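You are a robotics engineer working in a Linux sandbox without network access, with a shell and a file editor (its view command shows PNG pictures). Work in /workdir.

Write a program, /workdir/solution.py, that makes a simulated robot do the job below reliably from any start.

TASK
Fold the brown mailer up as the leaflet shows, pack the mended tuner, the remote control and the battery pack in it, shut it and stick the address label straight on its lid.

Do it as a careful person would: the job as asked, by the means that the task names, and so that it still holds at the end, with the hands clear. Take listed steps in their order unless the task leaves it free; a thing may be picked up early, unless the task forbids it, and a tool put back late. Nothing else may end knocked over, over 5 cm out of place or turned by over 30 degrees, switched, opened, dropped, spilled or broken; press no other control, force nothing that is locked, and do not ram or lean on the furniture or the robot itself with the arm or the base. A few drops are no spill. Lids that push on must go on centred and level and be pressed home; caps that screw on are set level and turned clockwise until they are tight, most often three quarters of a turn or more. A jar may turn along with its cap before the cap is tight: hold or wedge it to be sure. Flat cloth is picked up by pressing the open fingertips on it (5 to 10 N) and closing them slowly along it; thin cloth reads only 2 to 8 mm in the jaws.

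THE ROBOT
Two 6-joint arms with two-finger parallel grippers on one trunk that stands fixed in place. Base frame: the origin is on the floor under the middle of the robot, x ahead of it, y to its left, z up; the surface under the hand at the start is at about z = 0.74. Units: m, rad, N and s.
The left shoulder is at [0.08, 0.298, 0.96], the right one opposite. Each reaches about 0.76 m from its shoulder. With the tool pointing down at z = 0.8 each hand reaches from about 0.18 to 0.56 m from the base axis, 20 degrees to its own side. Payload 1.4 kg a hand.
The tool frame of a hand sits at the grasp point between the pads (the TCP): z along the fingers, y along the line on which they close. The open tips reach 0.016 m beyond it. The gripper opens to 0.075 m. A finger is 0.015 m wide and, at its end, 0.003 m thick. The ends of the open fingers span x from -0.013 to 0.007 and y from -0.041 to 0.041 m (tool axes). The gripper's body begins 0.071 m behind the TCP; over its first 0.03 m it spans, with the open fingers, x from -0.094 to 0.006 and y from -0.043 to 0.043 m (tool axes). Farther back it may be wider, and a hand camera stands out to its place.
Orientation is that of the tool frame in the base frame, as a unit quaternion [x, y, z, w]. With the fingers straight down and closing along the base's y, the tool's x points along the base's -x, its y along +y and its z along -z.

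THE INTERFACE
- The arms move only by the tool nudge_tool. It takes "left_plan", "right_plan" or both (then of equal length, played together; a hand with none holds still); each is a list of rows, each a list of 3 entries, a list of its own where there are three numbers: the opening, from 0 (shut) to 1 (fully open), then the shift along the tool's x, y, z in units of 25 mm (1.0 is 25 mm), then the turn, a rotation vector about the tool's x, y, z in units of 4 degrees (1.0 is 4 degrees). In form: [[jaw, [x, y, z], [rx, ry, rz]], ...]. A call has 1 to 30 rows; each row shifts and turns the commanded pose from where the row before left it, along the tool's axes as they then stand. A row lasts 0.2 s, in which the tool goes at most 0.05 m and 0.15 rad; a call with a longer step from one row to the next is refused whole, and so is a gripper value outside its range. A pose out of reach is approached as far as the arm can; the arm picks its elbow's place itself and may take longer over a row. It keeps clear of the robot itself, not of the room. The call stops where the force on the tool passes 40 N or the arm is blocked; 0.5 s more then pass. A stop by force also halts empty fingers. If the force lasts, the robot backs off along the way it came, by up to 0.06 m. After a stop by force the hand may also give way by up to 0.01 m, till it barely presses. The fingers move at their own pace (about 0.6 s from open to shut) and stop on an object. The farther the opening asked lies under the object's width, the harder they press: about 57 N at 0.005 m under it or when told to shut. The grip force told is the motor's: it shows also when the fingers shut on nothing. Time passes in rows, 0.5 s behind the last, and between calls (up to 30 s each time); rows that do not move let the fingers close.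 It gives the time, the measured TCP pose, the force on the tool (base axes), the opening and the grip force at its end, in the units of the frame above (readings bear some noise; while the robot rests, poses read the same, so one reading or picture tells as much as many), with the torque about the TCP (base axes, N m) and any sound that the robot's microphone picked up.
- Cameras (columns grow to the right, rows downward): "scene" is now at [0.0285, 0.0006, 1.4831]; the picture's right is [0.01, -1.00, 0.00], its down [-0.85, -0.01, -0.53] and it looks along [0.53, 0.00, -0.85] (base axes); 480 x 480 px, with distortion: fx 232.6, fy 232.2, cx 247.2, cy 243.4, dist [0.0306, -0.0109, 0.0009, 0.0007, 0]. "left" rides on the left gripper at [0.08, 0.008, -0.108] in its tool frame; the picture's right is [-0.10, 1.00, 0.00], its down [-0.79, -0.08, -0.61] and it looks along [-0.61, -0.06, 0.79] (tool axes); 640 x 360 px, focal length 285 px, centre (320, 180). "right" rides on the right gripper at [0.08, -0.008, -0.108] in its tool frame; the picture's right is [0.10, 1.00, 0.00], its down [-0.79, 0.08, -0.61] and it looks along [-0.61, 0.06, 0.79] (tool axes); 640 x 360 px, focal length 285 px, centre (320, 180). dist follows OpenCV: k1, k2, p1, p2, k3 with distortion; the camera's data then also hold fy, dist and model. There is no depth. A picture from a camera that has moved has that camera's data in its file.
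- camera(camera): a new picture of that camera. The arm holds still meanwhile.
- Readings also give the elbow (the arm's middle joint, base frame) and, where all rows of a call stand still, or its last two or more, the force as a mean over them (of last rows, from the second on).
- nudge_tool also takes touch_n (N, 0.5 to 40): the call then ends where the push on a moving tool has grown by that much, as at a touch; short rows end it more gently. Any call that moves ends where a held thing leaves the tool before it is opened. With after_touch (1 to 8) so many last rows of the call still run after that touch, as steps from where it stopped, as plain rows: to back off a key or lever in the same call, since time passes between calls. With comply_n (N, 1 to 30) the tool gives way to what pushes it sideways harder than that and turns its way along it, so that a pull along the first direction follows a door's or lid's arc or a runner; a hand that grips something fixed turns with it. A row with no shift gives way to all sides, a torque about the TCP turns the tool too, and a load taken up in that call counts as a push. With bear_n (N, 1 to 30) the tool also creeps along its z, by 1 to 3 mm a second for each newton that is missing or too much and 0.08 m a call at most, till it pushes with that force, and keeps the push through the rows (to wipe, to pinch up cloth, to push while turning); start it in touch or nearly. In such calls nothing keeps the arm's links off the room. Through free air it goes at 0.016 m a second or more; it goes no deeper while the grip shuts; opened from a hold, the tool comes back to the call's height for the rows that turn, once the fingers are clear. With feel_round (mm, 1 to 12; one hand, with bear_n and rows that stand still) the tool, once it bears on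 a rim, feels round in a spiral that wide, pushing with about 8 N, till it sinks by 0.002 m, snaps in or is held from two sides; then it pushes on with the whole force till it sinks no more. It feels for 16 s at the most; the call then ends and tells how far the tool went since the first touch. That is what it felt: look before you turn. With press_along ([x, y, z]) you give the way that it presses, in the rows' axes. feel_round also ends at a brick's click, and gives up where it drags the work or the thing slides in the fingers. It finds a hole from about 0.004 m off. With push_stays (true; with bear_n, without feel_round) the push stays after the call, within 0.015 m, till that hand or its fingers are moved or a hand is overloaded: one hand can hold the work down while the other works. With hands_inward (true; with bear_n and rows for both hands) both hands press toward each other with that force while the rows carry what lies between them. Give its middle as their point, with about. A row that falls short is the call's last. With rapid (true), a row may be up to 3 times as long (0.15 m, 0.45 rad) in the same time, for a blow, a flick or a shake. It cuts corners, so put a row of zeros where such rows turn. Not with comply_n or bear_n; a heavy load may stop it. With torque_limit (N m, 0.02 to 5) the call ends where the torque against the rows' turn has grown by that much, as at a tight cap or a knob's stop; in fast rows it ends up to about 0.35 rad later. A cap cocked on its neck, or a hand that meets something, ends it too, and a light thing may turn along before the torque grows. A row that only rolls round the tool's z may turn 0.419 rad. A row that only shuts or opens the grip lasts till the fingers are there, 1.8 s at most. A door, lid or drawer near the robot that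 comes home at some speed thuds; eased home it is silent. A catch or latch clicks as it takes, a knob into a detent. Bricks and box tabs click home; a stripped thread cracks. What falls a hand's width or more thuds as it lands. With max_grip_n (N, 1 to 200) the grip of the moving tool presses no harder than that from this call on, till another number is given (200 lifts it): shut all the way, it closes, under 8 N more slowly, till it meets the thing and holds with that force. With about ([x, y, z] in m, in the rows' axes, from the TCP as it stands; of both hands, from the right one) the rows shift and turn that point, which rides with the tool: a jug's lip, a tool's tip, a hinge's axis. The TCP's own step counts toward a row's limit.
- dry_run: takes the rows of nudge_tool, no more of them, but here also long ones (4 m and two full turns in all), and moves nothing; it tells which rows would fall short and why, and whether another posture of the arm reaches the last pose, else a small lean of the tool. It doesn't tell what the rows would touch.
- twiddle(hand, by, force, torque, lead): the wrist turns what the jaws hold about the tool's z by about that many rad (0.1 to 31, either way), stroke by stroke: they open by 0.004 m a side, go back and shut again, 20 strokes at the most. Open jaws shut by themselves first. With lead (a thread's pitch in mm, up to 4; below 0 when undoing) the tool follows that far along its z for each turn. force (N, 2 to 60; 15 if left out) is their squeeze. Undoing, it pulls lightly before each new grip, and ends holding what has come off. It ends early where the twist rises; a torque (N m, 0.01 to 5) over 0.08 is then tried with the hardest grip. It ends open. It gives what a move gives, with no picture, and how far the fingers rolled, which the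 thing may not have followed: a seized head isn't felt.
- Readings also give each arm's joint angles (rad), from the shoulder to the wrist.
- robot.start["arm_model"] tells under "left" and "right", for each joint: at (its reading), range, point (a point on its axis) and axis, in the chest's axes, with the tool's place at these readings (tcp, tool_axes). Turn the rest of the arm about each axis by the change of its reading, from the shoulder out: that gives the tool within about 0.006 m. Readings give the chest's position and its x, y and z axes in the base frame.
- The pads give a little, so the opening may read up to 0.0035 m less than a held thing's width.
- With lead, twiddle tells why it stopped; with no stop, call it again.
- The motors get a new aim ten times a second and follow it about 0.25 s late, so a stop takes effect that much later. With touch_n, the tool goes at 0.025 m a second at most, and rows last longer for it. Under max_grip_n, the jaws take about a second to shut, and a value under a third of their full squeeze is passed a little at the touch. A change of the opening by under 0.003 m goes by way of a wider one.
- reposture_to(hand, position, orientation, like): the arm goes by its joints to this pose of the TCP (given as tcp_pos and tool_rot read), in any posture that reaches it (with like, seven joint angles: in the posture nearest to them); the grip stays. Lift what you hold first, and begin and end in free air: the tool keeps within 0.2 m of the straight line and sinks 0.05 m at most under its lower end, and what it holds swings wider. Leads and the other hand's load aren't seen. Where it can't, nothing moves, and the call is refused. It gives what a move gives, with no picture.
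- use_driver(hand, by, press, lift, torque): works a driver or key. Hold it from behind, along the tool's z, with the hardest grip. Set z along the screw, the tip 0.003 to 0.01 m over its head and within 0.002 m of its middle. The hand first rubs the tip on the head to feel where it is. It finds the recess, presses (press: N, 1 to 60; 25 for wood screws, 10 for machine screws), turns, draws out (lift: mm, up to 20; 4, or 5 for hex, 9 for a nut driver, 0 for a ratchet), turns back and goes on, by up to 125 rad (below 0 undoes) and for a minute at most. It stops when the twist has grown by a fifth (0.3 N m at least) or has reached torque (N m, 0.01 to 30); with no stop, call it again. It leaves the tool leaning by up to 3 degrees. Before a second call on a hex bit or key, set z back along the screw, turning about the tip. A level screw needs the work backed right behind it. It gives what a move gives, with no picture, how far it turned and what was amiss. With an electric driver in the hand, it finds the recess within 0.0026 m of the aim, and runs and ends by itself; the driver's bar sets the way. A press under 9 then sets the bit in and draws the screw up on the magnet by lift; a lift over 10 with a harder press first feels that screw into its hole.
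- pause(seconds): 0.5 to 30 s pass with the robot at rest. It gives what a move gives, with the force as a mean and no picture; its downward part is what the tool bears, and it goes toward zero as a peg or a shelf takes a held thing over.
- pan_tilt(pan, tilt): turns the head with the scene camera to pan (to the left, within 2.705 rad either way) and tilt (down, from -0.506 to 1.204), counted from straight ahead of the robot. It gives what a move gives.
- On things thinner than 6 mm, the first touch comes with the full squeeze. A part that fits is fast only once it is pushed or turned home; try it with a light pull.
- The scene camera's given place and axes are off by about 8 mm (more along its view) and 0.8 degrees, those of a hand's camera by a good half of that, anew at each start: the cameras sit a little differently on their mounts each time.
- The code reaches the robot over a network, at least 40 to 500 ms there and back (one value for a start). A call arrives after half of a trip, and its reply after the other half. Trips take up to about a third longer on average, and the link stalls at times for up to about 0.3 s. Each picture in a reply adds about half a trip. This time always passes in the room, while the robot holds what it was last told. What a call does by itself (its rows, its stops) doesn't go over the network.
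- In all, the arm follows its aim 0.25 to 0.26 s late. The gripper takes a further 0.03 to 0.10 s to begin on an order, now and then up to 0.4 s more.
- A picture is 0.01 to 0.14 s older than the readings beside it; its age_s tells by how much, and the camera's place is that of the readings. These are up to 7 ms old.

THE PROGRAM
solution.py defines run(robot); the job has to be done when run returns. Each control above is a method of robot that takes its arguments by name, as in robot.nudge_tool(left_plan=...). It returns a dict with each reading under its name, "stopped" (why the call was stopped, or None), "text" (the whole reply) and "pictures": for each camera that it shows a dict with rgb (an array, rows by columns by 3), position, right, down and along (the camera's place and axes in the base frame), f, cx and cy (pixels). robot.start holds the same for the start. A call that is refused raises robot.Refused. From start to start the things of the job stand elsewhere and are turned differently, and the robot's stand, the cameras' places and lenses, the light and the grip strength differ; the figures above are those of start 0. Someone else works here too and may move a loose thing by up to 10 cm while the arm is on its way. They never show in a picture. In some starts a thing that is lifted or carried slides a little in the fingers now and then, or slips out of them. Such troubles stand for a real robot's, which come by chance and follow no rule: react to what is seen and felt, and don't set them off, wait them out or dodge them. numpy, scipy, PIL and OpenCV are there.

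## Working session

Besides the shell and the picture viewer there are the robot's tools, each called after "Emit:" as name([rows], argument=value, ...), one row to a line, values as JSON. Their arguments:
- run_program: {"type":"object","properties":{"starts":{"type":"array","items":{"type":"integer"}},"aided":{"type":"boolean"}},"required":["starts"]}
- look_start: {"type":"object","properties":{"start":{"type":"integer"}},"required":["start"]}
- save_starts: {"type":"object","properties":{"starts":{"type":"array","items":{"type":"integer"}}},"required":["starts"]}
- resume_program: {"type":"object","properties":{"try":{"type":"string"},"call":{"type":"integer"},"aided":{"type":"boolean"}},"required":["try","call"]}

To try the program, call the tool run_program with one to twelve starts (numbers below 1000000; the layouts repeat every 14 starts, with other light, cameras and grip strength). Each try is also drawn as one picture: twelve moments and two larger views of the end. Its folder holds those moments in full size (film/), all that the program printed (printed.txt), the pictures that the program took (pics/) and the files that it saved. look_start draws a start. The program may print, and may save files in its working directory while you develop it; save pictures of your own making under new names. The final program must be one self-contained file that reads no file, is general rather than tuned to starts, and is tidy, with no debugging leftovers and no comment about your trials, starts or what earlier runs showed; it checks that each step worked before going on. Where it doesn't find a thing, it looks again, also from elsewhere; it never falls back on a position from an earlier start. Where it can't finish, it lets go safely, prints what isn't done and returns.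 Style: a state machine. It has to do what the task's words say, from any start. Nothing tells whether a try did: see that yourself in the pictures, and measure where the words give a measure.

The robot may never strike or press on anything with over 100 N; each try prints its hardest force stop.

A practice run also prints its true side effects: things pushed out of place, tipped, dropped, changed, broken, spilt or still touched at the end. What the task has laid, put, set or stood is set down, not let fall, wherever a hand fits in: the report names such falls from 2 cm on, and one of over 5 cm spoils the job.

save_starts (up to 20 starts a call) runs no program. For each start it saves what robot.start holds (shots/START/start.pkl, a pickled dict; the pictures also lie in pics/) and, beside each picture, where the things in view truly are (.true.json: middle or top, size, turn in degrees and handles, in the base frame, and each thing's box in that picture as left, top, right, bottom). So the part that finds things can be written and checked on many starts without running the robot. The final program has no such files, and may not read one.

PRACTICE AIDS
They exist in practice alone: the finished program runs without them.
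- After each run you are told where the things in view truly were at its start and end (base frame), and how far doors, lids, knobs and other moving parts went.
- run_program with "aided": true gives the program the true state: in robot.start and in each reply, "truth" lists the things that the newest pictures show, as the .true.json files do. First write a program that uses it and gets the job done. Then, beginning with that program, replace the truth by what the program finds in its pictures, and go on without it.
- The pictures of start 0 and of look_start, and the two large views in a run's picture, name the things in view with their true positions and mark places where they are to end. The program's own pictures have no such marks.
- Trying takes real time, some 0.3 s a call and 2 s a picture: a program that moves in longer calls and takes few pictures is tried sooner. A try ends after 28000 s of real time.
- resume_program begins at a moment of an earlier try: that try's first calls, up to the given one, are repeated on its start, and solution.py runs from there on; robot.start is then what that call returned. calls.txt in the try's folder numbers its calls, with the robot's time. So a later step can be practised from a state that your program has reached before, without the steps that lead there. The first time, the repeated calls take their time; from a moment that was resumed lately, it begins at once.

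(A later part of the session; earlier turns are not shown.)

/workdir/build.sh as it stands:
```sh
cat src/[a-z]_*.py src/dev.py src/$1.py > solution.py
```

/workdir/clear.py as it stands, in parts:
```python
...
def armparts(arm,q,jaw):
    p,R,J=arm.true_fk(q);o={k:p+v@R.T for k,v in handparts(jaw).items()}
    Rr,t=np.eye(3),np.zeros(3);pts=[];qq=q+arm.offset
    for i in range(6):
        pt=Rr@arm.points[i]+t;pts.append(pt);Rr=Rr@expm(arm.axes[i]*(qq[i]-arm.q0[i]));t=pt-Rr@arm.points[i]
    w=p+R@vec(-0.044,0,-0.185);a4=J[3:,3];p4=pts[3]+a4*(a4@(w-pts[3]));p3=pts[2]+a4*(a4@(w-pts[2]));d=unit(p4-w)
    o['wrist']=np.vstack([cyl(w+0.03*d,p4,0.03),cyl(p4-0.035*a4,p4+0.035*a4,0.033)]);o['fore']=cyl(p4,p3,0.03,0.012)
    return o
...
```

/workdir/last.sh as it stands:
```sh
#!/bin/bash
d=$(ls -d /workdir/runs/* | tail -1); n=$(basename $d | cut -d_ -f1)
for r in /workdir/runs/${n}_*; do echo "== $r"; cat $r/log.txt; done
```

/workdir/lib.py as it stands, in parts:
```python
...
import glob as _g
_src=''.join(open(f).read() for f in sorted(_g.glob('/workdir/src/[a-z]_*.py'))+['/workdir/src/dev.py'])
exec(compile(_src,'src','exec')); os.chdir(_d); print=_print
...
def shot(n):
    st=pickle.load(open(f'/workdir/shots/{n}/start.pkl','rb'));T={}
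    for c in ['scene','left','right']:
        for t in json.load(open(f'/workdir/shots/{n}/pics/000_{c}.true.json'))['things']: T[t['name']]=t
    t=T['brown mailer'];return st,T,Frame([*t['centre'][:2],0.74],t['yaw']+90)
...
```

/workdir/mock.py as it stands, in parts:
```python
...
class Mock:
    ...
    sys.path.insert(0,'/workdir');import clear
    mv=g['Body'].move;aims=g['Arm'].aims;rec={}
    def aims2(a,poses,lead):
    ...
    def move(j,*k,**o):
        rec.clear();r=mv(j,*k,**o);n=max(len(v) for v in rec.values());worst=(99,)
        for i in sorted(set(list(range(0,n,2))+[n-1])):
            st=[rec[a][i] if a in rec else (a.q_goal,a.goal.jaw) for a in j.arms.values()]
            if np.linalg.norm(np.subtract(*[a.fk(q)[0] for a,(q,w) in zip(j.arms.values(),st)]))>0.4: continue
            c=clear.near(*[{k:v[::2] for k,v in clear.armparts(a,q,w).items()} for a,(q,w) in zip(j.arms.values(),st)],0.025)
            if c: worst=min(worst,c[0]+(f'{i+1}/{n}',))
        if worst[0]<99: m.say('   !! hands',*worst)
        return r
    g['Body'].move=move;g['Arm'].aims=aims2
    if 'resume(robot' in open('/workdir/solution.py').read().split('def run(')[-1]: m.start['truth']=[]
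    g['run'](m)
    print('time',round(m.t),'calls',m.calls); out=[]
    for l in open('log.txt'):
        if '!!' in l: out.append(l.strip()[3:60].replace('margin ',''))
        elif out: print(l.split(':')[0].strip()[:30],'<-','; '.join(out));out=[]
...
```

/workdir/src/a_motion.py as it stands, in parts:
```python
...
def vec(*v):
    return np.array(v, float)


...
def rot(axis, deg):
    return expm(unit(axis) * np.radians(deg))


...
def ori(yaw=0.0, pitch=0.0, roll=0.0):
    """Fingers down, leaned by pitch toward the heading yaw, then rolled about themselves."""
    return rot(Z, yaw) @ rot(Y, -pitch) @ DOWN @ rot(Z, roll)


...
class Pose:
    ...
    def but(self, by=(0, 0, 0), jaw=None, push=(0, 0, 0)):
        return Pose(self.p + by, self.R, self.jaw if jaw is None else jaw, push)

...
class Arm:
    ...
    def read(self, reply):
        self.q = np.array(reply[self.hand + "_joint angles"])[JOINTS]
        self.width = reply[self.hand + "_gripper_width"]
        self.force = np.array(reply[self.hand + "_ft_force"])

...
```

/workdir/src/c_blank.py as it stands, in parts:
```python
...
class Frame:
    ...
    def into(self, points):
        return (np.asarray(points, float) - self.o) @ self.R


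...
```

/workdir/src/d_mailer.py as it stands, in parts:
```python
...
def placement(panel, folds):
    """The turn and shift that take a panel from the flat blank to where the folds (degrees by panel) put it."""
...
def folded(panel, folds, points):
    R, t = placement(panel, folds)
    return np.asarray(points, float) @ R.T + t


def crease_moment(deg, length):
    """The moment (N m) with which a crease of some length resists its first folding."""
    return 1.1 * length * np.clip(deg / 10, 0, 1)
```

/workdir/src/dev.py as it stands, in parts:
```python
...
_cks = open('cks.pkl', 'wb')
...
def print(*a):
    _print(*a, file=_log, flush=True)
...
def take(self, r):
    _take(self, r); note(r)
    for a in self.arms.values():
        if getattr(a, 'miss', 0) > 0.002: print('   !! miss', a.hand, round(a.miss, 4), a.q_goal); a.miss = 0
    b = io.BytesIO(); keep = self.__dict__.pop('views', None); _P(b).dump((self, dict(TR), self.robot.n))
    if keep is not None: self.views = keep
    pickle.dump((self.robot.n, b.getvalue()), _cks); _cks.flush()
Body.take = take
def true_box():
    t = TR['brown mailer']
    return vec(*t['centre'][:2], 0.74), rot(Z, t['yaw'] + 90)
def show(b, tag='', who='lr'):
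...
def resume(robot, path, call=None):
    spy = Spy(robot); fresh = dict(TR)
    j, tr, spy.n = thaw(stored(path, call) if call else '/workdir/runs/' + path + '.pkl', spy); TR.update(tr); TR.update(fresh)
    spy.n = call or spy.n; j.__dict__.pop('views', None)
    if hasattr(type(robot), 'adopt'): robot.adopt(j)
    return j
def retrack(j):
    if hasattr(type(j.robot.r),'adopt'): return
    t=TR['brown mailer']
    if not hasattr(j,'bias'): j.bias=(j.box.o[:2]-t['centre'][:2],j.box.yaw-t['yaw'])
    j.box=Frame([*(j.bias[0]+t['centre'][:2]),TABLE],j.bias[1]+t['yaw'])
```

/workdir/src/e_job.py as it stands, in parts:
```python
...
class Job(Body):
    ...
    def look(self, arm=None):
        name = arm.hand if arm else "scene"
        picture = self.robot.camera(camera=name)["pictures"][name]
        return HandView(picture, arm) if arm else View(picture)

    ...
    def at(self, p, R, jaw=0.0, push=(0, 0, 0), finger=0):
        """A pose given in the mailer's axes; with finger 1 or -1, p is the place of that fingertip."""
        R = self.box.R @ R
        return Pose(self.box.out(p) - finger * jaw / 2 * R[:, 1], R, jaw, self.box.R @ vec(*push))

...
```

View /workdir/v/a.png

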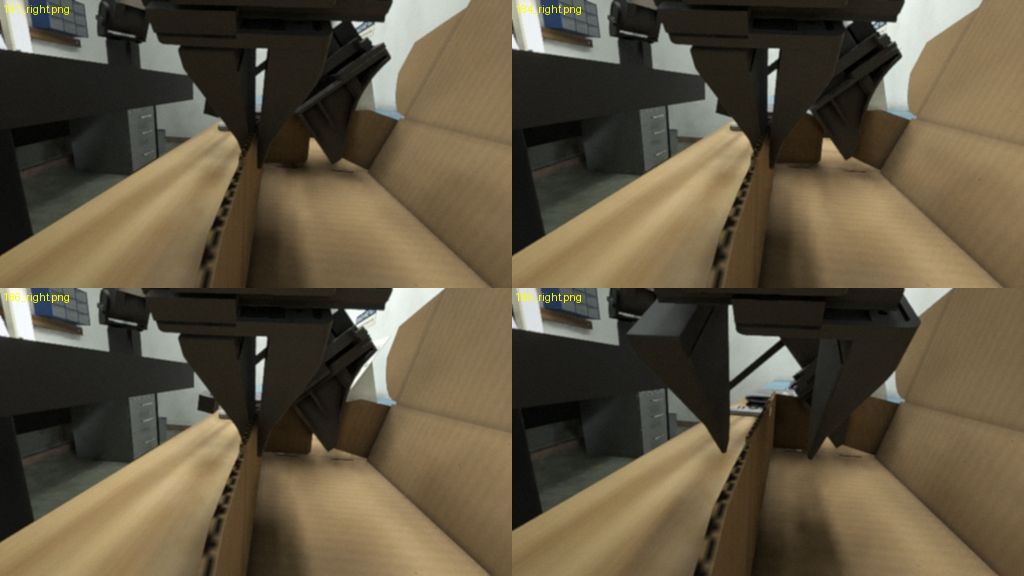

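```bash
cd /workdir
cat > src/exp31.py <<'E'
def side(s,lean,pitch): return rot(X,-s*lean)@ori(0,pitch)
def run(robot):
    j=resume(robot,'050_start12',137)
    L,R=j.left,j.right;retrack(j)
    def P(u,z,jaw,push=(0,0,0),v=0.1005): return j.at((u,v,z),side(1,0,40),jaw,push)
    for g in (2,4):
        j.move({L:P(0.033,0.036,0.02)},{L:P(0.033,0.036,0.008)},rest=3,max_grip_n=200,speed=0.05);show(j,f'near {L.width}')
        j.move({L:P(0.033,0.036,0.0)},rest=8,max_grip_n=g,speed=0.03);show(j,f'light {L.width} {j.reply["left_gripper_force"]}')
        j.move({L:P(0.012,0.016,0.0,(-2,0,-3))},speed=0.03);show(j,f'pulled {L.width}')
        j.move({L:P(0.01,0.01,0.0,(-4,0,-6))},speed=0.03);show(j,f'pulled {L.width}')
        j.move({L:P(0.01,0.01,0.0,(-7,0,-10))},speed=0.03);show(j,f'pulled {L.width}');j.look(R)
E
bash build.sh exp31 && python3 mock.py 12
```

```text
time 23 calls 10
```

Emit:
resume_program(try="050_start12", call=137, aided=true)

```text
start 12: the program ran to its end; ended at 324 s after 12 calls; force stops 0; side effects: parcel is still touched; parcel front is still touched; parcel left back ear is still touched; parcel left side is still touched; parcel left front ear is still touched; picture: runs/051_start12/film.png
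truly, at the start (base frame, m): brown mailer middle [0.362, -0.005, 0.741], turned -93.0 degrees; mended tuner middle [0.496, 0.295, 0.749], turned -1.0 degrees; brown mailer inside top [0.366, -0.006, 0.743], turned -93.0 degrees; remote control middle [0.332, 0.303, 0.748], turned -89.0 degrees; battery pack middle [0.663, 0.245, 0.748], turned -66.0 degrees; address label middle [0.358, -0.433, 0.815], turned -68.0 degrees; brown mailer left inner wall middle [0.374, 0.213, 0.741], turned to 0.0 degrees (shut 90.0, open 0.0); brown mailer left wall top middle [0.372, 0.174, 0.741], turned to 0.0 degrees (shut 90.0, open 0.0); brown mailer right outer wall middle [0.354, -0.145, 0.741], turned to 0.0 degrees (shut 90.0, open 0.0); brown mailer right front ear middle [0.256, -0.129, 0.741], turned to -0.0 degrees (shut 90.0, open 0.0); brown mailer left outer wall middle [0.37, 0.134, 0.741], turned to 0.0 degrees (shut 90.0, open 0.0); brown mailer right wall top middle [0.352, -0.185, 0.741], turned to 0.0 degrees (shut 90.0, open 0.0); brown mailer front wall middle [0.262, 0.0, 0.741], turned to 0.0 degrees (shut 90.0, open 0.0); brown mailer left front ear middle [0.27, 0.129, 0.741], turned to -0.0 degrees (shut 90.0, open 0.0); brown mailer right inner wall middle [0.35, -0.224, 0.741], turned to 0.0 degrees (shut 90.0, open 0.0); brown mailer right back ear middle [0.454, -0.14, 0.741], turned to 0.0 degrees (shut 90.0, open 0.0)
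truly, at the end (base frame, m): brown mailer middle [0.441, -0.022, 0.742], turned -89.0 degrees; mended tuner middle [0.496, 0.295, 0.749], turned -1.0 degrees; brown mailer inside top [0.445, -0.022, 0.743], turned -89.0 degrees; remote control middle [0.332, 0.303, 0.748], turned -89.0 degrees; battery pack middle [0.663, 0.245, 0.748], turned -66.0 degrees; address label middle [0.358, -0.433, 0.815], turned -68.0 degrees; brown mailer left back ear middle [0.474, 0.079, 0.776], turned to 88.4 degrees (shut 90.0, open 0.0); brown mailer left outer wall middle [0.44, 0.118, 0.742], turned to 0.2 degrees (shut 90.0, open 0.0); brown mailer front wall middle [0.377, -0.022, 0.778], turned to 88.9 degrees (shut 90.0, open 0.0); brown mailer left front ear middle [0.387, 0.104, 0.777], turned to 23.0 degrees (shut 90.0, open 0.0); brown mailer left wall top middle [0.44, 0.158, 0.742], turned to 0.1 degrees (shut 90.0, open 0.0); brown mailer right front ear middle [0.378, -0.151, 0.777], turned to 0.0 degrees (shut 90.0, open 0.0); brown mailer left inner wall middle [0.439, 0.197, 0.742], turned to -0.0 degrees (shut 90.0, open 0.0); brown mailer back wall middle [0.504, -0.021, 0.778], turned to 92.0 degrees (shut 90.0, open 0.0); brown mailer right outer wall middle [0.443, -0.162, 0.742], turned to 0.3 degrees (shut 90.0, open 0.0); brown mailer left lid wing middle [0.496, 0.098, 0.877], turned to 1.0 degrees (shut 90.0, open 0.0)
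truly, parts that move: brown mailer left inner wall turns from 90 (shut) to 0 (open) degrees: 0 at the start, 0 to 0 on the way, -0 at the end; brown mailer left wall top turns from 90 (shut) to 0 (open) degrees: 0 at the start, 0 to 0.1 on the way, 0.1 at the end; brown mailer right outer wall turns from 90 (shut) to 0 (open) degrees: 0 at the start, 0 to 0.3 on the way, 0.3 at the end; brown mailer right front ear turns from 90 (shut) to 0 (open) degrees: -0 at the start, -0 to -0 on the way, 0 at the end; brown mailer left outer wall turns from 90 (shut) to 0 (open) degrees: 0 at the start, 0 to 0.5 on the way, 0.2 at the end; brown mailer right wall top turns from 90 (shut) to 0 (open) degrees: 0 at the start, 0 to 0 on the way, -0 at the end; brown mailer front wall turns from 90 (shut) to 0 (open) degrees: 0 at the start, 0 to 91.1 on the way, 88.9 at the end; brown mailer left front ear turns from 90 (shut) to 0 (open) degrees: -0 at the start, -0 to 101.8 on the way, 23 at the end
```

```bash
cd /workdir && bash last.sh
```

```text
== /workdir/runs/051_start12
#138 304s near 0.0088: box(438,-23,741) y0 t0 F=90 B=69 Lid=2 lfe=73 lbe=83 lw=1 | l(34,103,35)e(1,2,-1)r(0,0,0)F(-1,2,-2) r(-62,-34,51)e(4,2,2)r(0,0,0)F(-3,0,9)
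#139 306s light 0.0029 5.7: box(438,-23,742) y0 t0 F=90 B=69 Lid=2 lfe=73 lbe=89 lw=1 | l(34,100,36)e(1,-1,-0)r(-0,0,0)F(4,-2,1) r(-63,-34,51)e(3,2,2)r(0,0,0)F(-4,-0,10)
#140 308s pulled 0.0031: box(438,-23,741) y0 t0 F=90 B=78 Lid=2 lfe=72 lbe=90 lw=1 | l(26,98,28)e(14,-3,12)r(-0,-3,1)F(2,1,13) r(-61,-35,51)e(5,1,2)r(0,0,0)F(-2,0,9)
#141 310s pulled 0.0029: box(438,-23,741) y0 t0 F=91 B=78 Lid=2 lfe=72 lbe=91 lw=1 | l(24,99,25)e(14,-1,15)r(-0,-3,0)F(5,1,17) r(-61,-35,51)e(5,1,2)r(0,0,0)F(-1,-0,11)
   !! stopped in row 6 (left hand): the arm was blocked; the commanded pose is now the measured one
#142 312s pulled 0.0029: box(438,-23,742) y0 t0 F=91 B=78 Lid=2 lfe=71 lbe=90 lw=1 | l(29,99,29)e(19,-2,19)r(-0,-4,1)F(1,-2,-0) r(-62,-32,53)e(4,4,4)r(1,0,0)F(-1,-2,5)
#144 315s near 0.009: box(439,-22,742) y0 t0 F=90 B=77 Lid=2 lfe=38 lbe=85 lw=1 | l(19,101,29)e(-14,0,-7)r(1,3,-2)F(1,-1,-2) r(-62,-32,53)e(4,4,4)r(1,0,1)F(-1,1,1)
#145 318s light 0.0031 5.2: box(442,-21,743) y0 t0 F=89 B=77 Lid=2 lfe=38 lbe=89 lw=1 | l(22,101,30)e(-11,1,-6)r(0,3,-1)F(0,-0,0) r(-60,-31,54)e(6,5,5)r(1,-0,1)F(0,-0,1)
#146 320s pulled 0.0031: box(442,-22,742) y0 t0 F=89 B=92 Lid=3 lfe=31 lbe=88 lw=1 | l(12,101,13)e(-0,1,-3)r(0,-0,-0)F(3,0,7) r(-59,-32,54)e(7,4,5)r(1,-1,1)F(-1,-0,-1)
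#147 321s pulled 0.0031: box(441,-22,742) y1 t0 F=89 B=92 Lid=2 lfe=23 lbe=88 lw=1 | l(7,101,6)e(-3,1,-4)r(-0,0,-1)F(2,2,12) r(-60,-32,53)e(6,4,4)r(1,-0,1)F(-1,1,0)
   !! stopped in row 6 (left hand): the arm was blocked; the commanded pose is now the measured one
#148 324s pulled 0.0029: box(441,-22,742) y1 t0 F=89 B=92 Lid=2 lfe=23 lbe=88 lw=1 | l(10,101,8)e(-0,1,-2)r(-0,-1,-0)F(-0,1,3) r(-60,-32,54)e(6,4,5)r(1,-1,1)F(-1,1,-1)
```

```bash
cd /workdir
cat > src/exp32.py <<'E'
def side(s,lean,pitch): return rot(X,-s*lean)@ori(0,pitch)
def ear(j,A,t,ph,r=0.044,load=1.0,wall=90):
    s=A.side;name='front' if t<0 else 'back'
    Rp,sh=placement((name+' ear',s),{name:wall,(name+' ear',s):ph})
    p=Rp@vec(t*(0.1 if t<0 else 0.09),s*(0.1005+r),-0.005)+sh
    Rt=ori(-s*np.interp(ph,(90,165),(80,100)),48) if t<0 else side(s,np.interp(ph,(0,90,115,150),(62,68,68,50)),np.interp(ph,(30,110,150),(0,30,50)))
    return j.at(p,Rt,0,load*crease_moment(max(ph,0),0.067)/r*Rp[:,2])
def run(robot):
    j=resume(robot,'050_start12',137)
    L,R=j.left,j.right;retrack(j)
    def P(jaw,down=0,up=0): return j.at((0.016,0.1005,0.014+up),side(1,0,38),jaw,(0,0,-down))
    j.move({L:P(0.03,0,0.004)},{L:P(0.007,0,0.004)},rest=3,speed=0.03);j.move({L:P(0.007,8)},speed=0.025);show(j,f'palm {L.width}')
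    j.move({R:R.goal.but(jaw=0.04)},rest=4,max_grip_n=200)
    j.move({R:R.goal.but((0,-0.03,0.06))},{R:j.at((-0.02,-0.2,0.08),side(-1,55,10))},{R:ear(j,R,1,-20,0.09,0,70)},{R:ear(j,R,1,-30,0.035,0,70)},speed=0.15);retrack(j);show(j,'behind')
    j.move({R:j.at((0.068,-0.105,0.035),side(-1,70,0),0,(-2,0,0))},speed=0.04);show(j,'pushed')
    j.move({L:P(0,8)},rest=3,max_grip_n=200);show(j,f'clamp {L.width}')
    j.move({R:ear(j,R,1,-20,load=0)});retrack(j)
    for phs in ((0,30,60,90),(115,135,150),(165,),(178,)):
        j.move(*[{R:ear(j,R,1,ph)} for ph in phs],speed=0.06);show(j,f'ear{phs[-1]}')
    j.move(*[{R:ear(j,R,1,ph,load=l)} for ph,l in ((150,0.6),(120,0.3),(90,0),(70,0))],{R:j.at((0,-0.19,0.05),side(-1,60,15))},{R:ear(j,R,-1,-15,0.09,0)},{R:ear(j,R,-1,-25,load=0)});retrack(j);show(j,'ready')
    for phs in ((0,30,60,90),(115,135,150),(165,),(178,)):
        j.move(*[{R:ear(j,R,-1,ph)} for ph in phs],speed=0.06);show(j,f'ear{phs[-1]}')
    j.move(*[{R:ear(j,R,-1,ph,load=l)} for ph,l in ((150,0.6),(120,0.3),(90,0),(60,0))],{R:j.at((0,-0.19,0.05),ori(80,48))});j.look();show(j,'done');j.look(R)
E
bash build.sh exp32 && python3 mock.py 12
```

```text
time 48 calls 19
#142 15s behind <- miss right 0.0026 [-0.1041  1.4754  0.6214  1.1669  0.425
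```

Emit:
resume_program(try="050_start12", call=137, aided=true)

```text
start 12: the program ran to its end; ended at 346 s after 21 calls; force stops 0; side effects: parcel label feed is still touched; parcel left front ear is still touched; parcel left back ear is still touched; picture: runs/052_start12/film.png
truly, at the start (base frame, m): brown mailer middle [0.362, -0.005, 0.741], turned -93.0 degrees; mended tuner middle [0.496, 0.295, 0.749], turned -1.0 degrees; brown mailer inside top [0.366, -0.006, 0.743], turned -93.0 degrees; remote control middle [0.332, 0.303, 0.748], turned -89.0 degrees; battery pack middle [0.663, 0.245, 0.748], turned -66.0 degrees; address label middle [0.358, -0.433, 0.815], turned -68.0 degrees; brown mailer left inner wall middle [0.374, 0.213, 0.741], turned to 0.0 degrees (shut 90.0, open 0.0); brown mailer left wall top middle [0.372, 0.174, 0.741], turned to 0.0 degrees (shut 90.0, open 0.0); brown mailer right outer wall middle [0.354, -0.145, 0.741], turned to 0.0 degrees (shut 90.0, open 0.0); brown mailer right front ear middle [0.256, -0.129, 0.741], turned to -0.0 degrees (shut 90.0, open 0.0); brown mailer left outer wall middle [0.37, 0.134, 0.741], turned to 0.0 degrees (shut 90.0, open 0.0); brown mailer right wall top middle [0.352, -0.185, 0.741], turned to 0.0 degrees (shut 90.0, open 0.0); brown mailer front wall middle [0.262, 0.0, 0.741], turned to 0.0 degrees (shut 90.0, open 0.0); brown mailer left front ear middle [0.27, 0.129, 0.741], turned to -0.0 degrees (shut 90.0, open 0.0); brown mailer right inner wall middle [0.35, -0.224, 0.741], turned to 0.0 degrees (shut 90.0, open 0.0); brown mailer right back ear middle [0.454, -0.14, 0.741], turned to 0.0 degrees (shut 90.0, open 0.0)
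truly, at the end (base frame, m): brown mailer middle [0.431, -0.025, 0.742], turned -93.0 degrees; mended tuner middle [0.496, 0.295, 0.749], turned -1.0 degrees; brown mailer inside top [0.435, -0.025, 0.743], turned -93.0 degrees; remote control middle [0.332, 0.303, 0.748], turned -89.0 degrees; battery pack middle [0.663, 0.245, 0.748], turned -66.0 degrees; address label middle [0.358, -0.433, 0.815], turned -68.0 degrees; brown mailer left back ear middle [0.475, 0.073, 0.779], turned to 89.4 degrees (shut 90.0, open 0.0); brown mailer left outer wall middle [0.439, 0.115, 0.742], turned to 0.2 degrees (shut 90.0, open 0.0); brown mailer right wall top middle [0.422, -0.205, 0.742], turned to 0.0 degrees (shut 90.0, open 0.0); brown mailer right outer wall middle [0.424, -0.165, 0.742], turned to -0.0 degrees (shut 90.0, open 0.0); brown mailer right front ear middle [0.391, -0.122, 0.777], turned to 93.2 degrees (shut 90.0, open 0.0); brown mailer left wall top middle [0.441, 0.154, 0.742], turned to -0.0 degrees (shut 90.0, open 0.0); brown mailer right inner wall middle [0.42, -0.244, 0.742], turned to -0.0 degrees (shut 90.0, open 0.0); brown mailer right back ear middle [0.464, -0.128, 0.779], turned to 87.7 degrees (shut 90.0, open 0.0); brown mailer back wall middle [0.499, -0.029, 0.778], turned to 84.8 degrees (shut 90.0, open 0.0); brown mailer left inner wall middle [0.443, 0.194, 0.742], turned to -0.0 degrees (shut 90.0, open 0.0)
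truly, parts that move: brown mailer left inner wall turns from 90 (shut) to 0 (open) degrees: 0 at the start, 0 to 0 on the way, -0 at the end; brown mailer left wall top turns from 90 (shut) to 0 (open) degrees: 0 at the start, 0 to 0 on the way, -0 at the end; brown mailer right outer wall turns from 90 (shut) to 0 (open) degrees: 0 at the start, 0 to 0 on the way, -0 at the end; brown mailer right front ear turns from 90 (shut) to 0 (open) degrees: -0 at the start, -0 to 172 on the way, 93.2 at the end; brown mailer left outer wall turns from 90 (shut) to 0 (open) degrees: 0 at the start, 0 to 0.5 on the way, 0.2 at the end; brown mailer right wall top turns from 90 (shut) to 0 (open) degrees: 0 at the start, 0 to 0 on the way, 0 at the end; brown mailer front wall turns from 90 (shut) to 0 (open) degrees: 0 at the start, 0 to 90.9 on the way, 90.4 at the end; brown mailer left front ear turns from 90 (shut) to 0 (open) degrees: -0 at the start, -0 to 101.8 on the way, 89.3 at the end
```

```bash
cd /workdir && bash last.sh
```

```text
== /workdir/runs/052_start12
#139 306s palm 0.0066: box(438,-23,741) y0 t0 F=90 B=70 lfe=82 lbe=83 lw=1 | l(12,104,11)e(-4,4,-3)r(0,1,-0)F(2,2,13) r(-62,-34,51)e(4,2,2)r(0,0,0)F(-4,-0,9)
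   !! miss right 0.0026 [-0.1041  1.4754  0.6214  1.1669  0.4259 -0.1723]
#142 316s behind: box(437,-24,742) y-1 t0 F=90 lfe=83 lbe=83 rbe=-3 B~66 | l(12,105,10)e(-4,3,-4)r(0,1,0)F(2,2,12) r(97,-122,14)e(-1,3,-4)r(-0,-0,-0)F(3,-1,-2)
#143 318s pushed: box(431,-26,742) y-4 t0 F=91 B=84 lfe=80 lbe=80 rbe=2 | l(12,105,10)e(-4,3,-4)r(0,1,0)F(2,3,12) r(65,-108,27)e(-3,-3,-8)r(-1,1,-0)F(7,-4,-2)
#144 319s clamp 0.0022: box(431,-26,742) y-3 t0 F=90 B=85 lfe=89 lbe=89 rbe=2 | l(9,98,10)e(-7,-3,-4)r(-0,2,-2)F(0,-0,13) r(67,-106,29)e(-1,-1,-6)r(-1,1,-0)F(6,-3,-3)
#146 324s ear90: box(431,-26,741) y-3 t0 B=85 lfe=89 lbe=89 rbe=88 | l(12,100,10)e(-6,-4,-4)r(-0,2,-2)F(1,1,13) r(20,-106,26)e(0,1,-2)r(0,0,-0)F(1,-2,3)
#147 326s ear150: box(431,-26,742) y-3 t0 F=90 B=85 lfe=89 lbe=90 rbe=142 | l(12,100,10)e(-6,-4,-4)r(-0,2,-2)F(0,1,14) r(40,-68,28)e(3,-2,1)r(-0,-0,-1)F(1,-1,-4)
#148 328s ear165: box(431,-25,742) y-3 t0 F=90 B=85 lfe=89 rfe=4 lbe=90 rbe=160 | l(12,100,10)e(-6,-4,-4)r(-0,2,-2)F(1,-0,14) r(51,-61,28)e(5,-1,0)r(0,-0,-1)F(-2,-3,3)
#149 329s ear178: box(434,-24,742) y-2 t0 F=90 B=85 lfe=90 rfe=11 lbe=90 rbe=166 | l(12,101,10)e(-6,-2,-4)r(-0,2,-1)F(-1,-1,16) r(57,-59,26)e(1,-2,-1)r(-0,-0,-1)F(-5,-1,4)
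#151 337s ready: box(433,-25,742) y-2 t0 F=90 B=85 lfe=89 rfe=1 lbe=90 | l(12,99,10)e(-6,-2,-4)r(-0,2,-1)F(0,0,14) r(-94,-137,35)e(-1,0,-2)r(-0,1,-0)F(-0,-0,2)
#152 339s ear90: box(433,-25,742) y-2 t0 B=85 lfe=89 rfe=90 lbe=90 rbe=88 | l(12,99,10)e(-6,-3,-4)r(-0,2,-1)F(-1,1,14) r(-21,-105,37)e(-1,2,-0)r(1,1,0)F(-4,-2,1)
#153 341s ear150: box(433,-25,742) y-2 t0 F=90 B=85 lfe=89 rfe=154 lbe=90 rbe=88 | l(12,99,10)e(-6,-2,-4)r(-0,2,-1)F(-1,1,15) r(-41,-68,35)e(-4,-2,-3)r(-1,1,-0)F(-3,-2,1)
#154 342s ear165: box(433,-25,742) y-2 t0 F=90 B=85 lfe=89 rfe=172 lbe=90 rbe=88 | l(12,99,10)e(-6,-2,-4)r(-0,2,-1)F(1,1,14) r(-52,-63,35)e(-6,-3,-3)r(-0,2,-0)F(-4,-1,2)
#155 343s ear178: box(431,-25,741) y-3 t0 F=90 B=85 lfe=89 rfe=172 lbe=89 rbe=88 | l(12,99,10)e(-6,-3,-4)r(-0,2,-2)F(-0,1,13) r(-53,-62,34)e(3,-5,-3)r(-0,0,-1)F(7,-1,-2)
#157 346s done: box(431,-25,742) y-3 t0 B=85 lfe=89 rfe=93 lbe=89 rbe=88 | l(12,99,9)e(-7,-3,-5)r(-0,2,-2)F(0,0,13) r(-21,-162,60)e(-21,28,10)r(6,6,1)F(-6,10,4)
```

```bash
cd /workdir
python3 - <<'E'
s=open('/workdir/src/exp32.py').read()
s=s[:s.index('def run')]+'''
def run(robot):
    j=resume(robot,'052_start12',154)
    L,R=j.left,j.right;retrack(j);s=-1
    def P(jaw,down=0,up=0,roll=0): return j.at((0.014,0.1005,0.014+up),rot(X,-roll)@side(1,0,38),jaw,(0,0,-down))
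    j.move(*[{R:ear(j,R,-1,ph,load=l)} for ph,l in ((150,0.6),(120,0.3),(80,0))],{R:j.at((0,-0.14,0.1),side(-1,40,15))},{R:j.at((0.0,-0.19,0.12),side(-1,70,10))},{R:j.at((0.1,-0.19,0.12),side(-1,75,0))},{R:j.at((0.1,-0.1,0.12),side(-1,75,0))},speed=0.15)
    j.move({L:P(0.008,8)},rest=3);show(j,'loose')
    j.move({R:j.at((0.07,-0.1,0.12),side(-1,75,0),0,(-0.5,0,0))},speed=0.04);show(j,'pushed')
    j.move({L:P(0,8)},rest=3,max_grip_n=200);show(j,f'clamp {L.width}')
    j.move({R:j.at((0.09,-0.1,0.12),side(-1,75,0))},{R:j.at((0.09,-0.19,0.12),side(-1,75,0))},{R:j.at((-0.01,-0.272,0.08),side(-1,50,20))},speed=0.15);retrack(j)
    j.move({L:P(0,0,0.015,5)},speed=0.05);show(j,'lifted')
    j.move({R:j.at((-0.01,-0.272,0.015),side(-1,50,20))});j.move({R:j.at((-0.01,-0.235,0.02),side(-1,55,20))},speed=0.05);show(j,'under');j.look(R)
    def roll(al,be,a,b,push=(0,2,-2),top=95):
        f={('outer',s):al,('top',s):min(be,top),('inner',s):max(be-top,0)}
        Lp=folded(('inner',s),f,(-0.01,s*(0.1833+b),-0.0015));Tp=folded(('outer',s),f,(-0.01,s*(0.1766-a),0))
        d=Tp-Lp;lean=np.degrees(np.arctan2(-d[2],s*d[1]))
        return j.at((Lp+Tp)/2,side(s,lean,22),np.linalg.norm(d),push)
    def single(al,lean,r):
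        f={('outer',s):al}
        return j.at(folded(('outer',s),f,(-0.01,s*(0.103+r),-0.004)),side(s,lean,22),0,0.14/r*placement(('outer',s),f)[0][:,2])
    j.move({L:P(0,8),R:single(16,55,0.115)},speed=0.05);retrack(j);show(j,'16')
    j.move({L:P(0,8),R:single(32,62,0.09)},{R:single(50,68,0.065)},{R:single(75,70,0.056)},speed=0.05);show(j,'75')
    j.move({R:roll(90,40,0.02,0.036)},speed=0.04);show(j,'40');retrack(j)
    for k in ((90,70,0.02,0.042),(90,95,0.022,0.045),(90,120,0.026,0.048),(90,150,0.035,0.048),(90,180,0.045,0.045)):
        j.move({R:roll(*k)},speed=0.04,max_grip_n=40);show(j,f'{k[:2]} w{R.width}')
    j.move({R:R.goal.but(jaw=0)},rest=3);show(j,f'shut {R.width}')
    j.move({R:R.goal.but(jaw=0.04)},rest=4,max_grip_n=200);show(j,f'open {R.width}');j.look()
'''
open('/workdir/src/exp33.py','w').write(s)
E
bash build.sh exp33 && python3 mock.py 12
```

```text
time 44 calls 19
#157 10s loose <- miss right 0.0059 [-0.04    1.1205  1.0735  0.8485  0.193
#161 19s lifted <- miss right 0.0049 [-0.4415  0.5471  2.015   0.4722  0.582
#171 39s (90, 150) w0.03522911 <- arms:18
```

Emit:
resume_program(try="052_start12", call=154, aided=true)

```text
start 12: the program ran to its end; ended at 382 s after 21 calls; force stops 3, the hardest at 41 N; side effects: parcel left back ear is still touched; picture: runs/053_start12/film.png
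truly, at the start (base frame, m): brown mailer middle [0.362, -0.005, 0.741], turned -93.0 degrees; mended tuner middle [0.496, 0.295, 0.749], turned -1.0 degrees; brown mailer inside top [0.366, -0.006, 0.743], turned -93.0 degrees; remote control middle [0.332, 0.303, 0.748], turned -89.0 degrees; battery pack middle [0.663, 0.245, 0.748], turned -66.0 degrees; address label middle [0.358, -0.433, 0.815], turned -68.0 degrees; brown mailer left inner wall middle [0.374, 0.213, 0.741], turned to 0.0 degrees (shut 90.0, open 0.0); brown mailer left wall top middle [0.372, 0.174, 0.741], turned to 0.0 degrees (shut 90.0, open 0.0); brown mailer right outer wall middle [0.354, -0.145, 0.741], turned to 0.0 degrees (shut 90.0, open 0.0); brown mailer right front ear middle [0.256, -0.129, 0.741], turned to -0.0 degrees (shut 90.0, open 0.0); brown mailer left outer wall middle [0.37, 0.134, 0.741], turned to 0.0 degrees (shut 90.0, open 0.0); brown mailer right wall top middle [0.352, -0.185, 0.741], turned to 0.0 degrees (shut 90.0, open 0.0); brown mailer front wall middle [0.262, 0.0, 0.741], turned to 0.0 degrees (shut 90.0, open 0.0); brown mailer left front ear middle [0.27, 0.129, 0.741], turned to -0.0 degrees (shut 90.0, open 0.0); brown mailer right inner wall middle [0.35, -0.224, 0.741], turned to 0.0 degrees (shut 90.0, open 0.0); brown mailer right back ear middle [0.454, -0.14, 0.741], turned to 0.0 degrees (shut 90.0, open 0.0)
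truly, at the end (base frame, m): brown mailer middle [0.431, -0.022, 0.741], turned -87.0 degrees; mended tuner middle [0.496, 0.295, 0.749], turned -1.0 degrees; brown mailer inside top [0.435, -0.022, 0.743], turned -87.0 degrees; remote control middle [0.332, 0.303, 0.748], turned -89.0 degrees; battery pack middle [0.663, 0.245, 0.748], turned -66.0 degrees; brown mailer left back ear middle [0.461, 0.082, 0.777], turned to 84.1 degrees (shut 90.0, open 0.0); brown mailer left outer wall middle [0.423, 0.117, 0.742], turned to 0.3 degrees (shut 90.0, open 0.0); brown mailer right front ear middle [0.37, -0.126, 0.787], turned to 89.1 degrees (shut 90.0, open 0.0); brown mailer right back ear middle [0.472, -0.121, 0.777], turned to 87.5 degrees (shut 90.0, open 0.0); brown mailer right outer wall middle [0.438, -0.162, 0.742], turned to 0.3 degrees (shut 90.0, open 0.0); brown mailer left front ear middle [0.358, 0.082, 0.786], turned to 72.7 degrees (shut 90.0, open 0.0); brown mailer left wall top middle [0.421, 0.157, 0.742], turned to 0.6 degrees (shut 90.0, open 0.0); brown mailer right wall top middle [0.441, -0.202, 0.742], turned to -0.2 degrees (shut 90.0, open 0.0); brown mailer left inner wall middle [0.419, 0.196, 0.743], turned to 0.5 degrees (shut 90.0, open 0.0); brown mailer front wall middle [0.343, -0.027, 0.768], turned to 47.8 degrees (shut 90.0, open 0.0); brown mailer back wall middle [0.495, -0.019, 0.778], turned to 88.6 degrees (shut 90.0, open 0.0)
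truly, parts that move: brown mailer left inner wall turns from 90 (shut) to 0 (open) degrees: 0 at the start, 0 to 0.5 on the way, 0.5 at the end; brown mailer left wall top turns from 90 (shut) to 0 (open) degrees: 0 at the start, 0 to 0.6 on the way, 0.6 at the end; brown mailer right outer wall turns from 90 (shut) to 0 (open) degrees: 0 at the start, 0 to 0.4 on the way, 0.3 at the end; brown mailer right front ear turns from 90 (shut) to 0 (open) degrees: -0 at the start, -0 to 171.9 on the way, 89.1 at the end; brown mailer left outer wall turns from 90 (shut) to 0 (open) degrees: 0 at the start, 0 to 2.1 on the way, 0.3 at the end; brown mailer right wall top turns from 90 (shut) to 0 (open) degrees: 0 at the start, -0.2 to 0 on the way, -0.2 at the end; brown mailer front wall turns from 90 (shut) to 0 (open) degrees: 0 at the start, 0 to 90.9 on the way, 47.8 at the end; brown mailer left front ear turns from 90 (shut) to 0 (open) degrees: -0 at the start, -0 to 101.8 on the way, 72.7 at the end
```

```bash
cd /workdir && bash last.sh
```

```text
== /workdir/runs/053_start12
   !! miss right 0.0059 [-0.04    1.1205  1.0735  0.8485  0.1938  0.0713]
#157 352s loose: box(432,-25,744) y-3 t1 F=90 B=85 Lid=2 lfe=87 lbe=88 rbe=88 lo=2 lw=1 | l(11,99,11)e(-3,-1,-3)r(-1,1,-1)F(4,-2,6) r(100,-96,118)e(-0,4,-2)r(-0,0,0)F(6,-3,-2)
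#158 354s pushed: box(430,-26,744) y-3 t1 F=89 B=89 Lid=2 lfe=87 lbe=87 rbe=88 lo=2 lw=1 rw=1 | l(11,99,11)e(-3,-1,-3)r(-1,1,-1)F(4,-2,6) r(68,-99,115)e(-2,1,-5)r(-0,1,0)F(6,-1,-1)
#159 355s clamp 0.0022: box(431,-26,742) y-3 t0 F=89 B=89 Lid=3 lfe=89 lbe=89 rbe=88 lw=1 rw=1 | l(11,99,11)e(-3,-1,-3)r(-0,1,-1)F(4,-1,7) r(69,-99,115)e(-1,1,-5)r(-0,1,0)F(6,-1,-2)
   !! miss right 0.0049 [-0.4415  0.5471  2.015   0.4722  0.5824 -0.1819]
#161 360s lifted: box(429,-24,757) y-2 t4 F=84 B=86 lfe=88 lbe=88 lo=1 lw=1 | l(9,102,24)e(-5,1,-5)r(1,1,-1)F(3,-3,-3) r(-4,-270,78)e(-0,2,-2)r(0,0,-0)F(4,-3,-2)
   !! stopped in row 5 (right hand): the force on the tool passed its limit at 41 N (the readings are from after the stop); the commanded pose is now the measured one
#163 363s under: box(431,-25,755) y-1 t6 F=49 B=84 lfe=73 lbe=87 lo=2 lt=1 lw=1 | l(9,102,24)e(-5,1,-5)r(1,1,-1)F(-0,-0,-0) r(13,-269,71)e(23,-34,51)r(3,-0,-7)F(1,2,4)
   !! stopped in row 4 (right hand): the force on the tool passed its limit at 41 N (the readings are from after the stop); the commanded pose is now the measured one
#165 364s 16: box(434,-21,743) y3 t1 F=49 B=88 lfe=73 lbe=84 lo=1 lt=1 lw=1 | l(15,105,14)e(-7,10,-0)r(-2,2,1)F(-0,0,1) r(-15,-263,67)e(20,-46,39)r(1,-3,-4)F(-4,-4,11)
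   !! stopped in row 4 (right hand): the force on the tool passed its limit at 40 N (the readings are from after the stop); the commanded pose is now the measured one
#166 366s 75: box(432,-23,741) y4 t0 F=49 B=89 lfe=73 lbe=84 lt=1 lw=1 | l(9,104,12)e(-5,4,-2)r(-0,2,-4)F(-0,0,0) r(-11,-260,72)e(-1,-137,18)r(-11,0,-12)F(0,1,1)
#167 368s 40: box(432,-23,741) y4 t0 F=48 lfe=73 rfe=96 lbe=83 rbe=88 lt=1 rw=1 | l(9,104,12)e(-5,3,-2)r(-0,2,-5)F(-0,-1,0) r(-24,-88,70)e(-14,3,-12)r(-1,2,1)F(2,-1,-3)
#168 370s (90, 70) w0.0609: box(432,-24,741) y4 t0 F=47 lfe=73 rfe=93 lbe=83 rbe=88 lt=1 rw=1 | l(13,106,12)e(-5,3,-2)r(-0,2,-5)F(0,-1,-0) r(-25,-77,63)e(-15,4,-12)r(-1,2,1)F(-1,-0,-3)
#169 373s (90, 95) w0.0568: box(432,-23,741) y4 t0 F=47 B=89 lfe=73 rfe=94 lbe=84 rbe=88 lt=1 | l(13,106,12)e(-5,4,-2)r(-0,2,-5)F(-1,0,1) r(-25,-73,54)e(-15,5,-10)r(-0,2,2)F(-5,-3,1)
#170 375s (90, 120) w0.051: box(432,-24,741) y4 t0 F=47 B=89 lfe=73 rfe=95 lbe=83 rbe=88 lt=1 | l(13,105,13)e(-4,3,-1)r(-0,2,-5)F(-1,-0,-0) r(-22,-72,41)e(-12,7,-10)r(1,1,2)F(-4,-3,1)
#171 377s (90, 150) w0.0356: box(432,-24,741) y4 t0 F=47 B=89 lfe=73 rfe=100 lbe=83 rbe=88 lt=1 | l(13,105,13)e(-5,3,-1)r(-0,2,-5)F(1,0,1) r(-20,-77,26)e(-10,10,-11)r(1,1,2)F(-3,-2,1)
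#172 378s (90, 180) w0.0117: box(432,-24,741) y4 t0 F=47 B=89 lfe=73 rfe=99 lbe=83 rbe=88 lt=1 | l(13,105,13)e(-5,3,-1)r(-0,2,-5)F(-0,-1,1) r(-22,-89,19)e(-12,10,-10)r(1,1,2)F(3,2,-2)
#173 380s shut 0.0011: box(431,-22,743) y3 t1 F=48 B=89 lfe=73 rfe=94 lbe=84 rbe=88 lt=1 | l(14,105,13)e(-4,3,-1)r(-0,2,-5)F(1,-1,1) r(-22,-96,22)e(-12,3,-8)r(-0,1,1)F(4,2,-3)
#174 382s open 0.04: box(431,-22,741) y3 t0 F=48 B=89 lfe=73 rfe=89 lbe=84 rbe=88 lt=1 | l(14,105,13)e(-4,3,-1)r(-0,2,-5)F(-0,-1,1) r(-18,-97,24)e(-8,2,-5)r(-1,0,1)F(-0,-0,-1)
```

```bash
cd /workdir
python3 - <<'E'
s=open('/workdir/mock.py').read()
s=s.replace("""        if worst[0]<99: m.say('   !! hands',*worst)
""","""        if worst[0]<99: m.say('   !! hands',*worst)
        worst=(99,)
        for a,v in rec.items():
            for i in sorted(set(list(range(0,n,3))+[n-1])):
                c=clear.room({k:p[::2] for k,p in clear.armparts(a,*v[i]).items()},OBS)
                if c: worst=min(worst,c[0]+(a.hand[0],f'{i+1}/{n}',))
        if worst[0]<99: m.say('   !! room',*worst)
""").replace("    mv=g['Body'].move;","    OBS=clear.obstacles(int(sys.argv[1]))\n    mv=g['Body'].move;")
open('/workdir/mock.py','w').write(s)
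open('/workdir/clear.py','a').write('''
def obstacles(n):
    T=shot(n)[1];O={}
    for k in ('mended tuner','remote control','battery pack'):
        if k in T: t=T[k];O[k.split()[0]]=(Frame(t['centre'],t['yaw']),vec(*t['size'])/2)
    t=T['address label'];F=Frame([*t['centre'][:2],0.7775],t['yaw']+90)
    O['feeder']=(Frame(F.out([0.021,0,0]),F.yaw),vec(0.071,0.06,0.0375))
    O['table']=(Frame([0.7,0,0.64],0),vec(0.58,1,0.1))
    return O
def room(parts,O,limit=0.015):
    out=[]
    for kb,(F,h) in O.items():
        for ka,p in parts.items():
            if kb=='table' and ka in('f+','f-'): continue
            d=np.abs(F.into(p))-h;d=(np.linalg.norm(np.maximum(d,0),axis=1)+np.minimum(d.max(1),0)).min()
            if d<limit: out.append((round(d*1000),ka,kb))
    return sorted(out)
''')
s=open('/workdir/src/dev.py').read()
s=s.replace("    pickle.dump((self.robot.n, b.getvalue()), _cks); _cks.flush()\n","    pickle.dump((self.robot.n, b.getvalue()), _cks); _cks.flush()\n    if HALT and r['stopped'] and ('limit' in r['text'] or 'blocked' in r['text']): show(self, 'HALT'); raise SystemExit\nHALT = True\n")
open('/workdir/src/dev.py','w').write(s)
E
bash build.sh exp33 && python3 mock.py 12; python3 - <<'E'
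import sys;sys.path.insert(0,'/workdir')
from lib import *
for n in range(14):
    st,T,B=shot(n);f=lambda k:('%s(%.2f,%.2f,%d)'%(k[:3],*T[k]['centre'][:2],T[k]['yaw']) if k in T else k[:3]+'?')
    print(n,*[f(k) for k in ('brown mailer','address label','mended tuner','remote control','battery pack')])
E
```

```text
time 44 calls 19
#157 10s loose <- miss right 0.0059 [-0.04    1.1205  1.0735  0.8485  0.193
#161 19s lifted <- miss right 0.0049 [-0.4415  0.5471  2.015   0.4722  0.582
#163 23s under <- room -35 plate feeder r 4/4; room -32 plate feeder r 1/5
#165 25s 16 <- room -18 plate feeder r 1/5
#166 28s 75 <- room -3 plate feeder r 1/12
#171 39s (90, 150) w0.03522911 <- arms:18
0 bro(0.39,0.11,-63) add(0.39,-0.34,-92) men(0.78,0.33,-32) rem(0.38,0.38,-113) bat(0.59,0.39,91)
1 bro(0.36,0.02,-110) add(0.32,-0.30,-121) men(0.29,0.27,-13) rem(0.44,0.33,-100) bat(0.66,0.23,19)
2 bro(0.42,-0.03,-92) add(0.37,-0.36,-98) men(0.59,0.28,-173) rem(0.35,0.25,-22) bat(0.74,0.18,116)
3 bro(0.35,-0.10,-105) add(0.33,-0.46,-108) men(0.55,0.15,28) rem(0.37,0.26,-90) bat(0.28,0.14,127)
4 bro(0.38,-0.06,-77) add(0.33,-0.40,-108) men(0.51,0.19,-37) rem(0.31,0.25,-95) bat(0.65,0.28,46)
5 bro(0.38,0.07,-75) add(0.34,-0.39,-93) men(0.55,0.34,-13) rem(0.34,0.34,-88) bat(0.69,0.31,-116)
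6 bro(0.30,0.05,-74) add(0.34,-0.33,-104) men(0.49,0.35,-19) rem(0.34,0.38,-68) bat(0.64,0.27,142)
7 bro(0.34,-0.08,-87) add(0.28,-0.46,-100) men(0.46,0.17,24) rem(0.22,0.22,-91) bat(0.56,0.23,-43)
8 bro(0.27,-0.03,-121) add(0.27,-0.47,-90) men(0.44,0.24,-176) rem(0.24,0.24,-72) bat(0.50,0.15,26)
9 bro(0.35,0.12,-97) add(0.32,-0.22,-112) men(0.64,0.32,-2) rem(0.32,0.42,-74) bat(0.60,0.42,-97)
10 bro(0.37,0.02,-72) add(0.30,-0.36,-102) men(0.51,0.30,-34) rem(0.31,0.33,59) bat(0.63,0.28,-116)
11 bro(0.39,-0.01,-87) add(0.38,-0.36,-98) men(0.55,0.23,5) rem(0.36,0.30,-81) bat(0.71,0.19,-135)
12 bro(0.36,-0.01,-93) add(0.36,-0.43,-68) men(0.50,0.29,-1) rem(0.33,0.30,-89) bat(0.66,0.24,-66)
13 bro(0.34,0.01,-94) add(0.25,-0.36,-113) men(0.51,0.33,35) rem(0.30,0.35,-86) bat(0.24,0.28,-97)
```

```bash
cd /workdir && python3 - <<'E'
s=open('/workdir/src/exp33.py').read()
a=s.index('def run');b=s.index('    def roll');c=s.index("    j.move({L:P(0,8),R:single(16");d=s.index("    j.move({R:roll(90,40")
s=s[:a]+'''
def run(robot):
    j=resume(robot,'053_start12',159)
    L,R=j.left,j.right;retrack(j);s=-1
    def P(down,roll=0): return j.at(vec(0.012,0.103,0)+rot(X,-roll)@vec(0,-0.0025,0.012),rot(X,-1.15*roll)@side(1,0,38),0,(0,0,-down))
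'''+s[b:c]+'''
    j.move({L:P(9),R:j.at((0.09,-0.1,0.12),side(-1,75,0))},{R:j.at((0.09,-0.19,0.12),side(-1,75,0))},{R:j.at((0.03,-0.266,0.1),side(-1,35,10))},speed=0.15);retrack(j)
    j.move({L:P(9,14)},speed=0.05);show(j,'leaned')
    j.move({R:j.at((0.03,-0.266,0.055),side(-1,35,10))},speed=0.05);j.move({R:j.at((0.02,-0.225,0.05),side(-1,50,15))},speed=0.05);show(j,'under')
    j.move({L:P(9,10),R:j.at((0.0,-0.185,0.042),side(-1,62,20))},speed=0.05);show(j,'10')
    j.move({L:P(9),R:single(42,68,0.065)},speed=0.05);retrack(j);show(j,'42')
    j.move({L:P(9),R:single(58,68,0.06)},{R:single(75,70,0.056)},speed=0.05);show(j,'75')
'''+s[d:]
open('/workdir/src/exp33.py','w').write(s)
E
bash build.sh exp33 && python3 mock.py 12
```

```text
time 32 calls 15
#161 6s leaned <- miss right 0.0049 [-0.2783  0.6162  1.6385  0.8027  0.872
#163 10s under <- room 15 plate feeder r 6/6; room -2 plate feeder r 4/6
#164 12s 10 <- room 1 plate feeder r 1/6
#165 14s 42 <- room 7 motor feeder r 1/5
#166 16s 75 <- room 14 motor feeder r 1/5
#171 27s (90, 150) w0.03522911 <- arms:18
```

```bash
cd /workdir && sed -i 's/side(-1,35,10)/side(-1,28,20)/g; s/(0.02,-0.225,0.05),side(-1,50,15)/(0.02,-0.225,0.05),side(-1,40,22)/; s/0.042),side(-1,62,20)/0.042),side(-1,58,22)/' src/exp33.py && bash build.sh exp33 && python3 mock.py 12
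```

```text
time 32 calls 15
#161 6s leaned <- miss right 0.0049 [-0.2448  0.4226  1.9086  0.4862  0.982
#163 10s under <- room 10 plate feeder r 4/6
#164 12s 10 <- room 11 plate feeder r 4/6
#165 14s 42 <- room 7 motor feeder r 4/5
#166 16s 75 <- room 14 motor feeder r 1/5
#171 27s (90, 150) w0.03522911 <- arms:18
```

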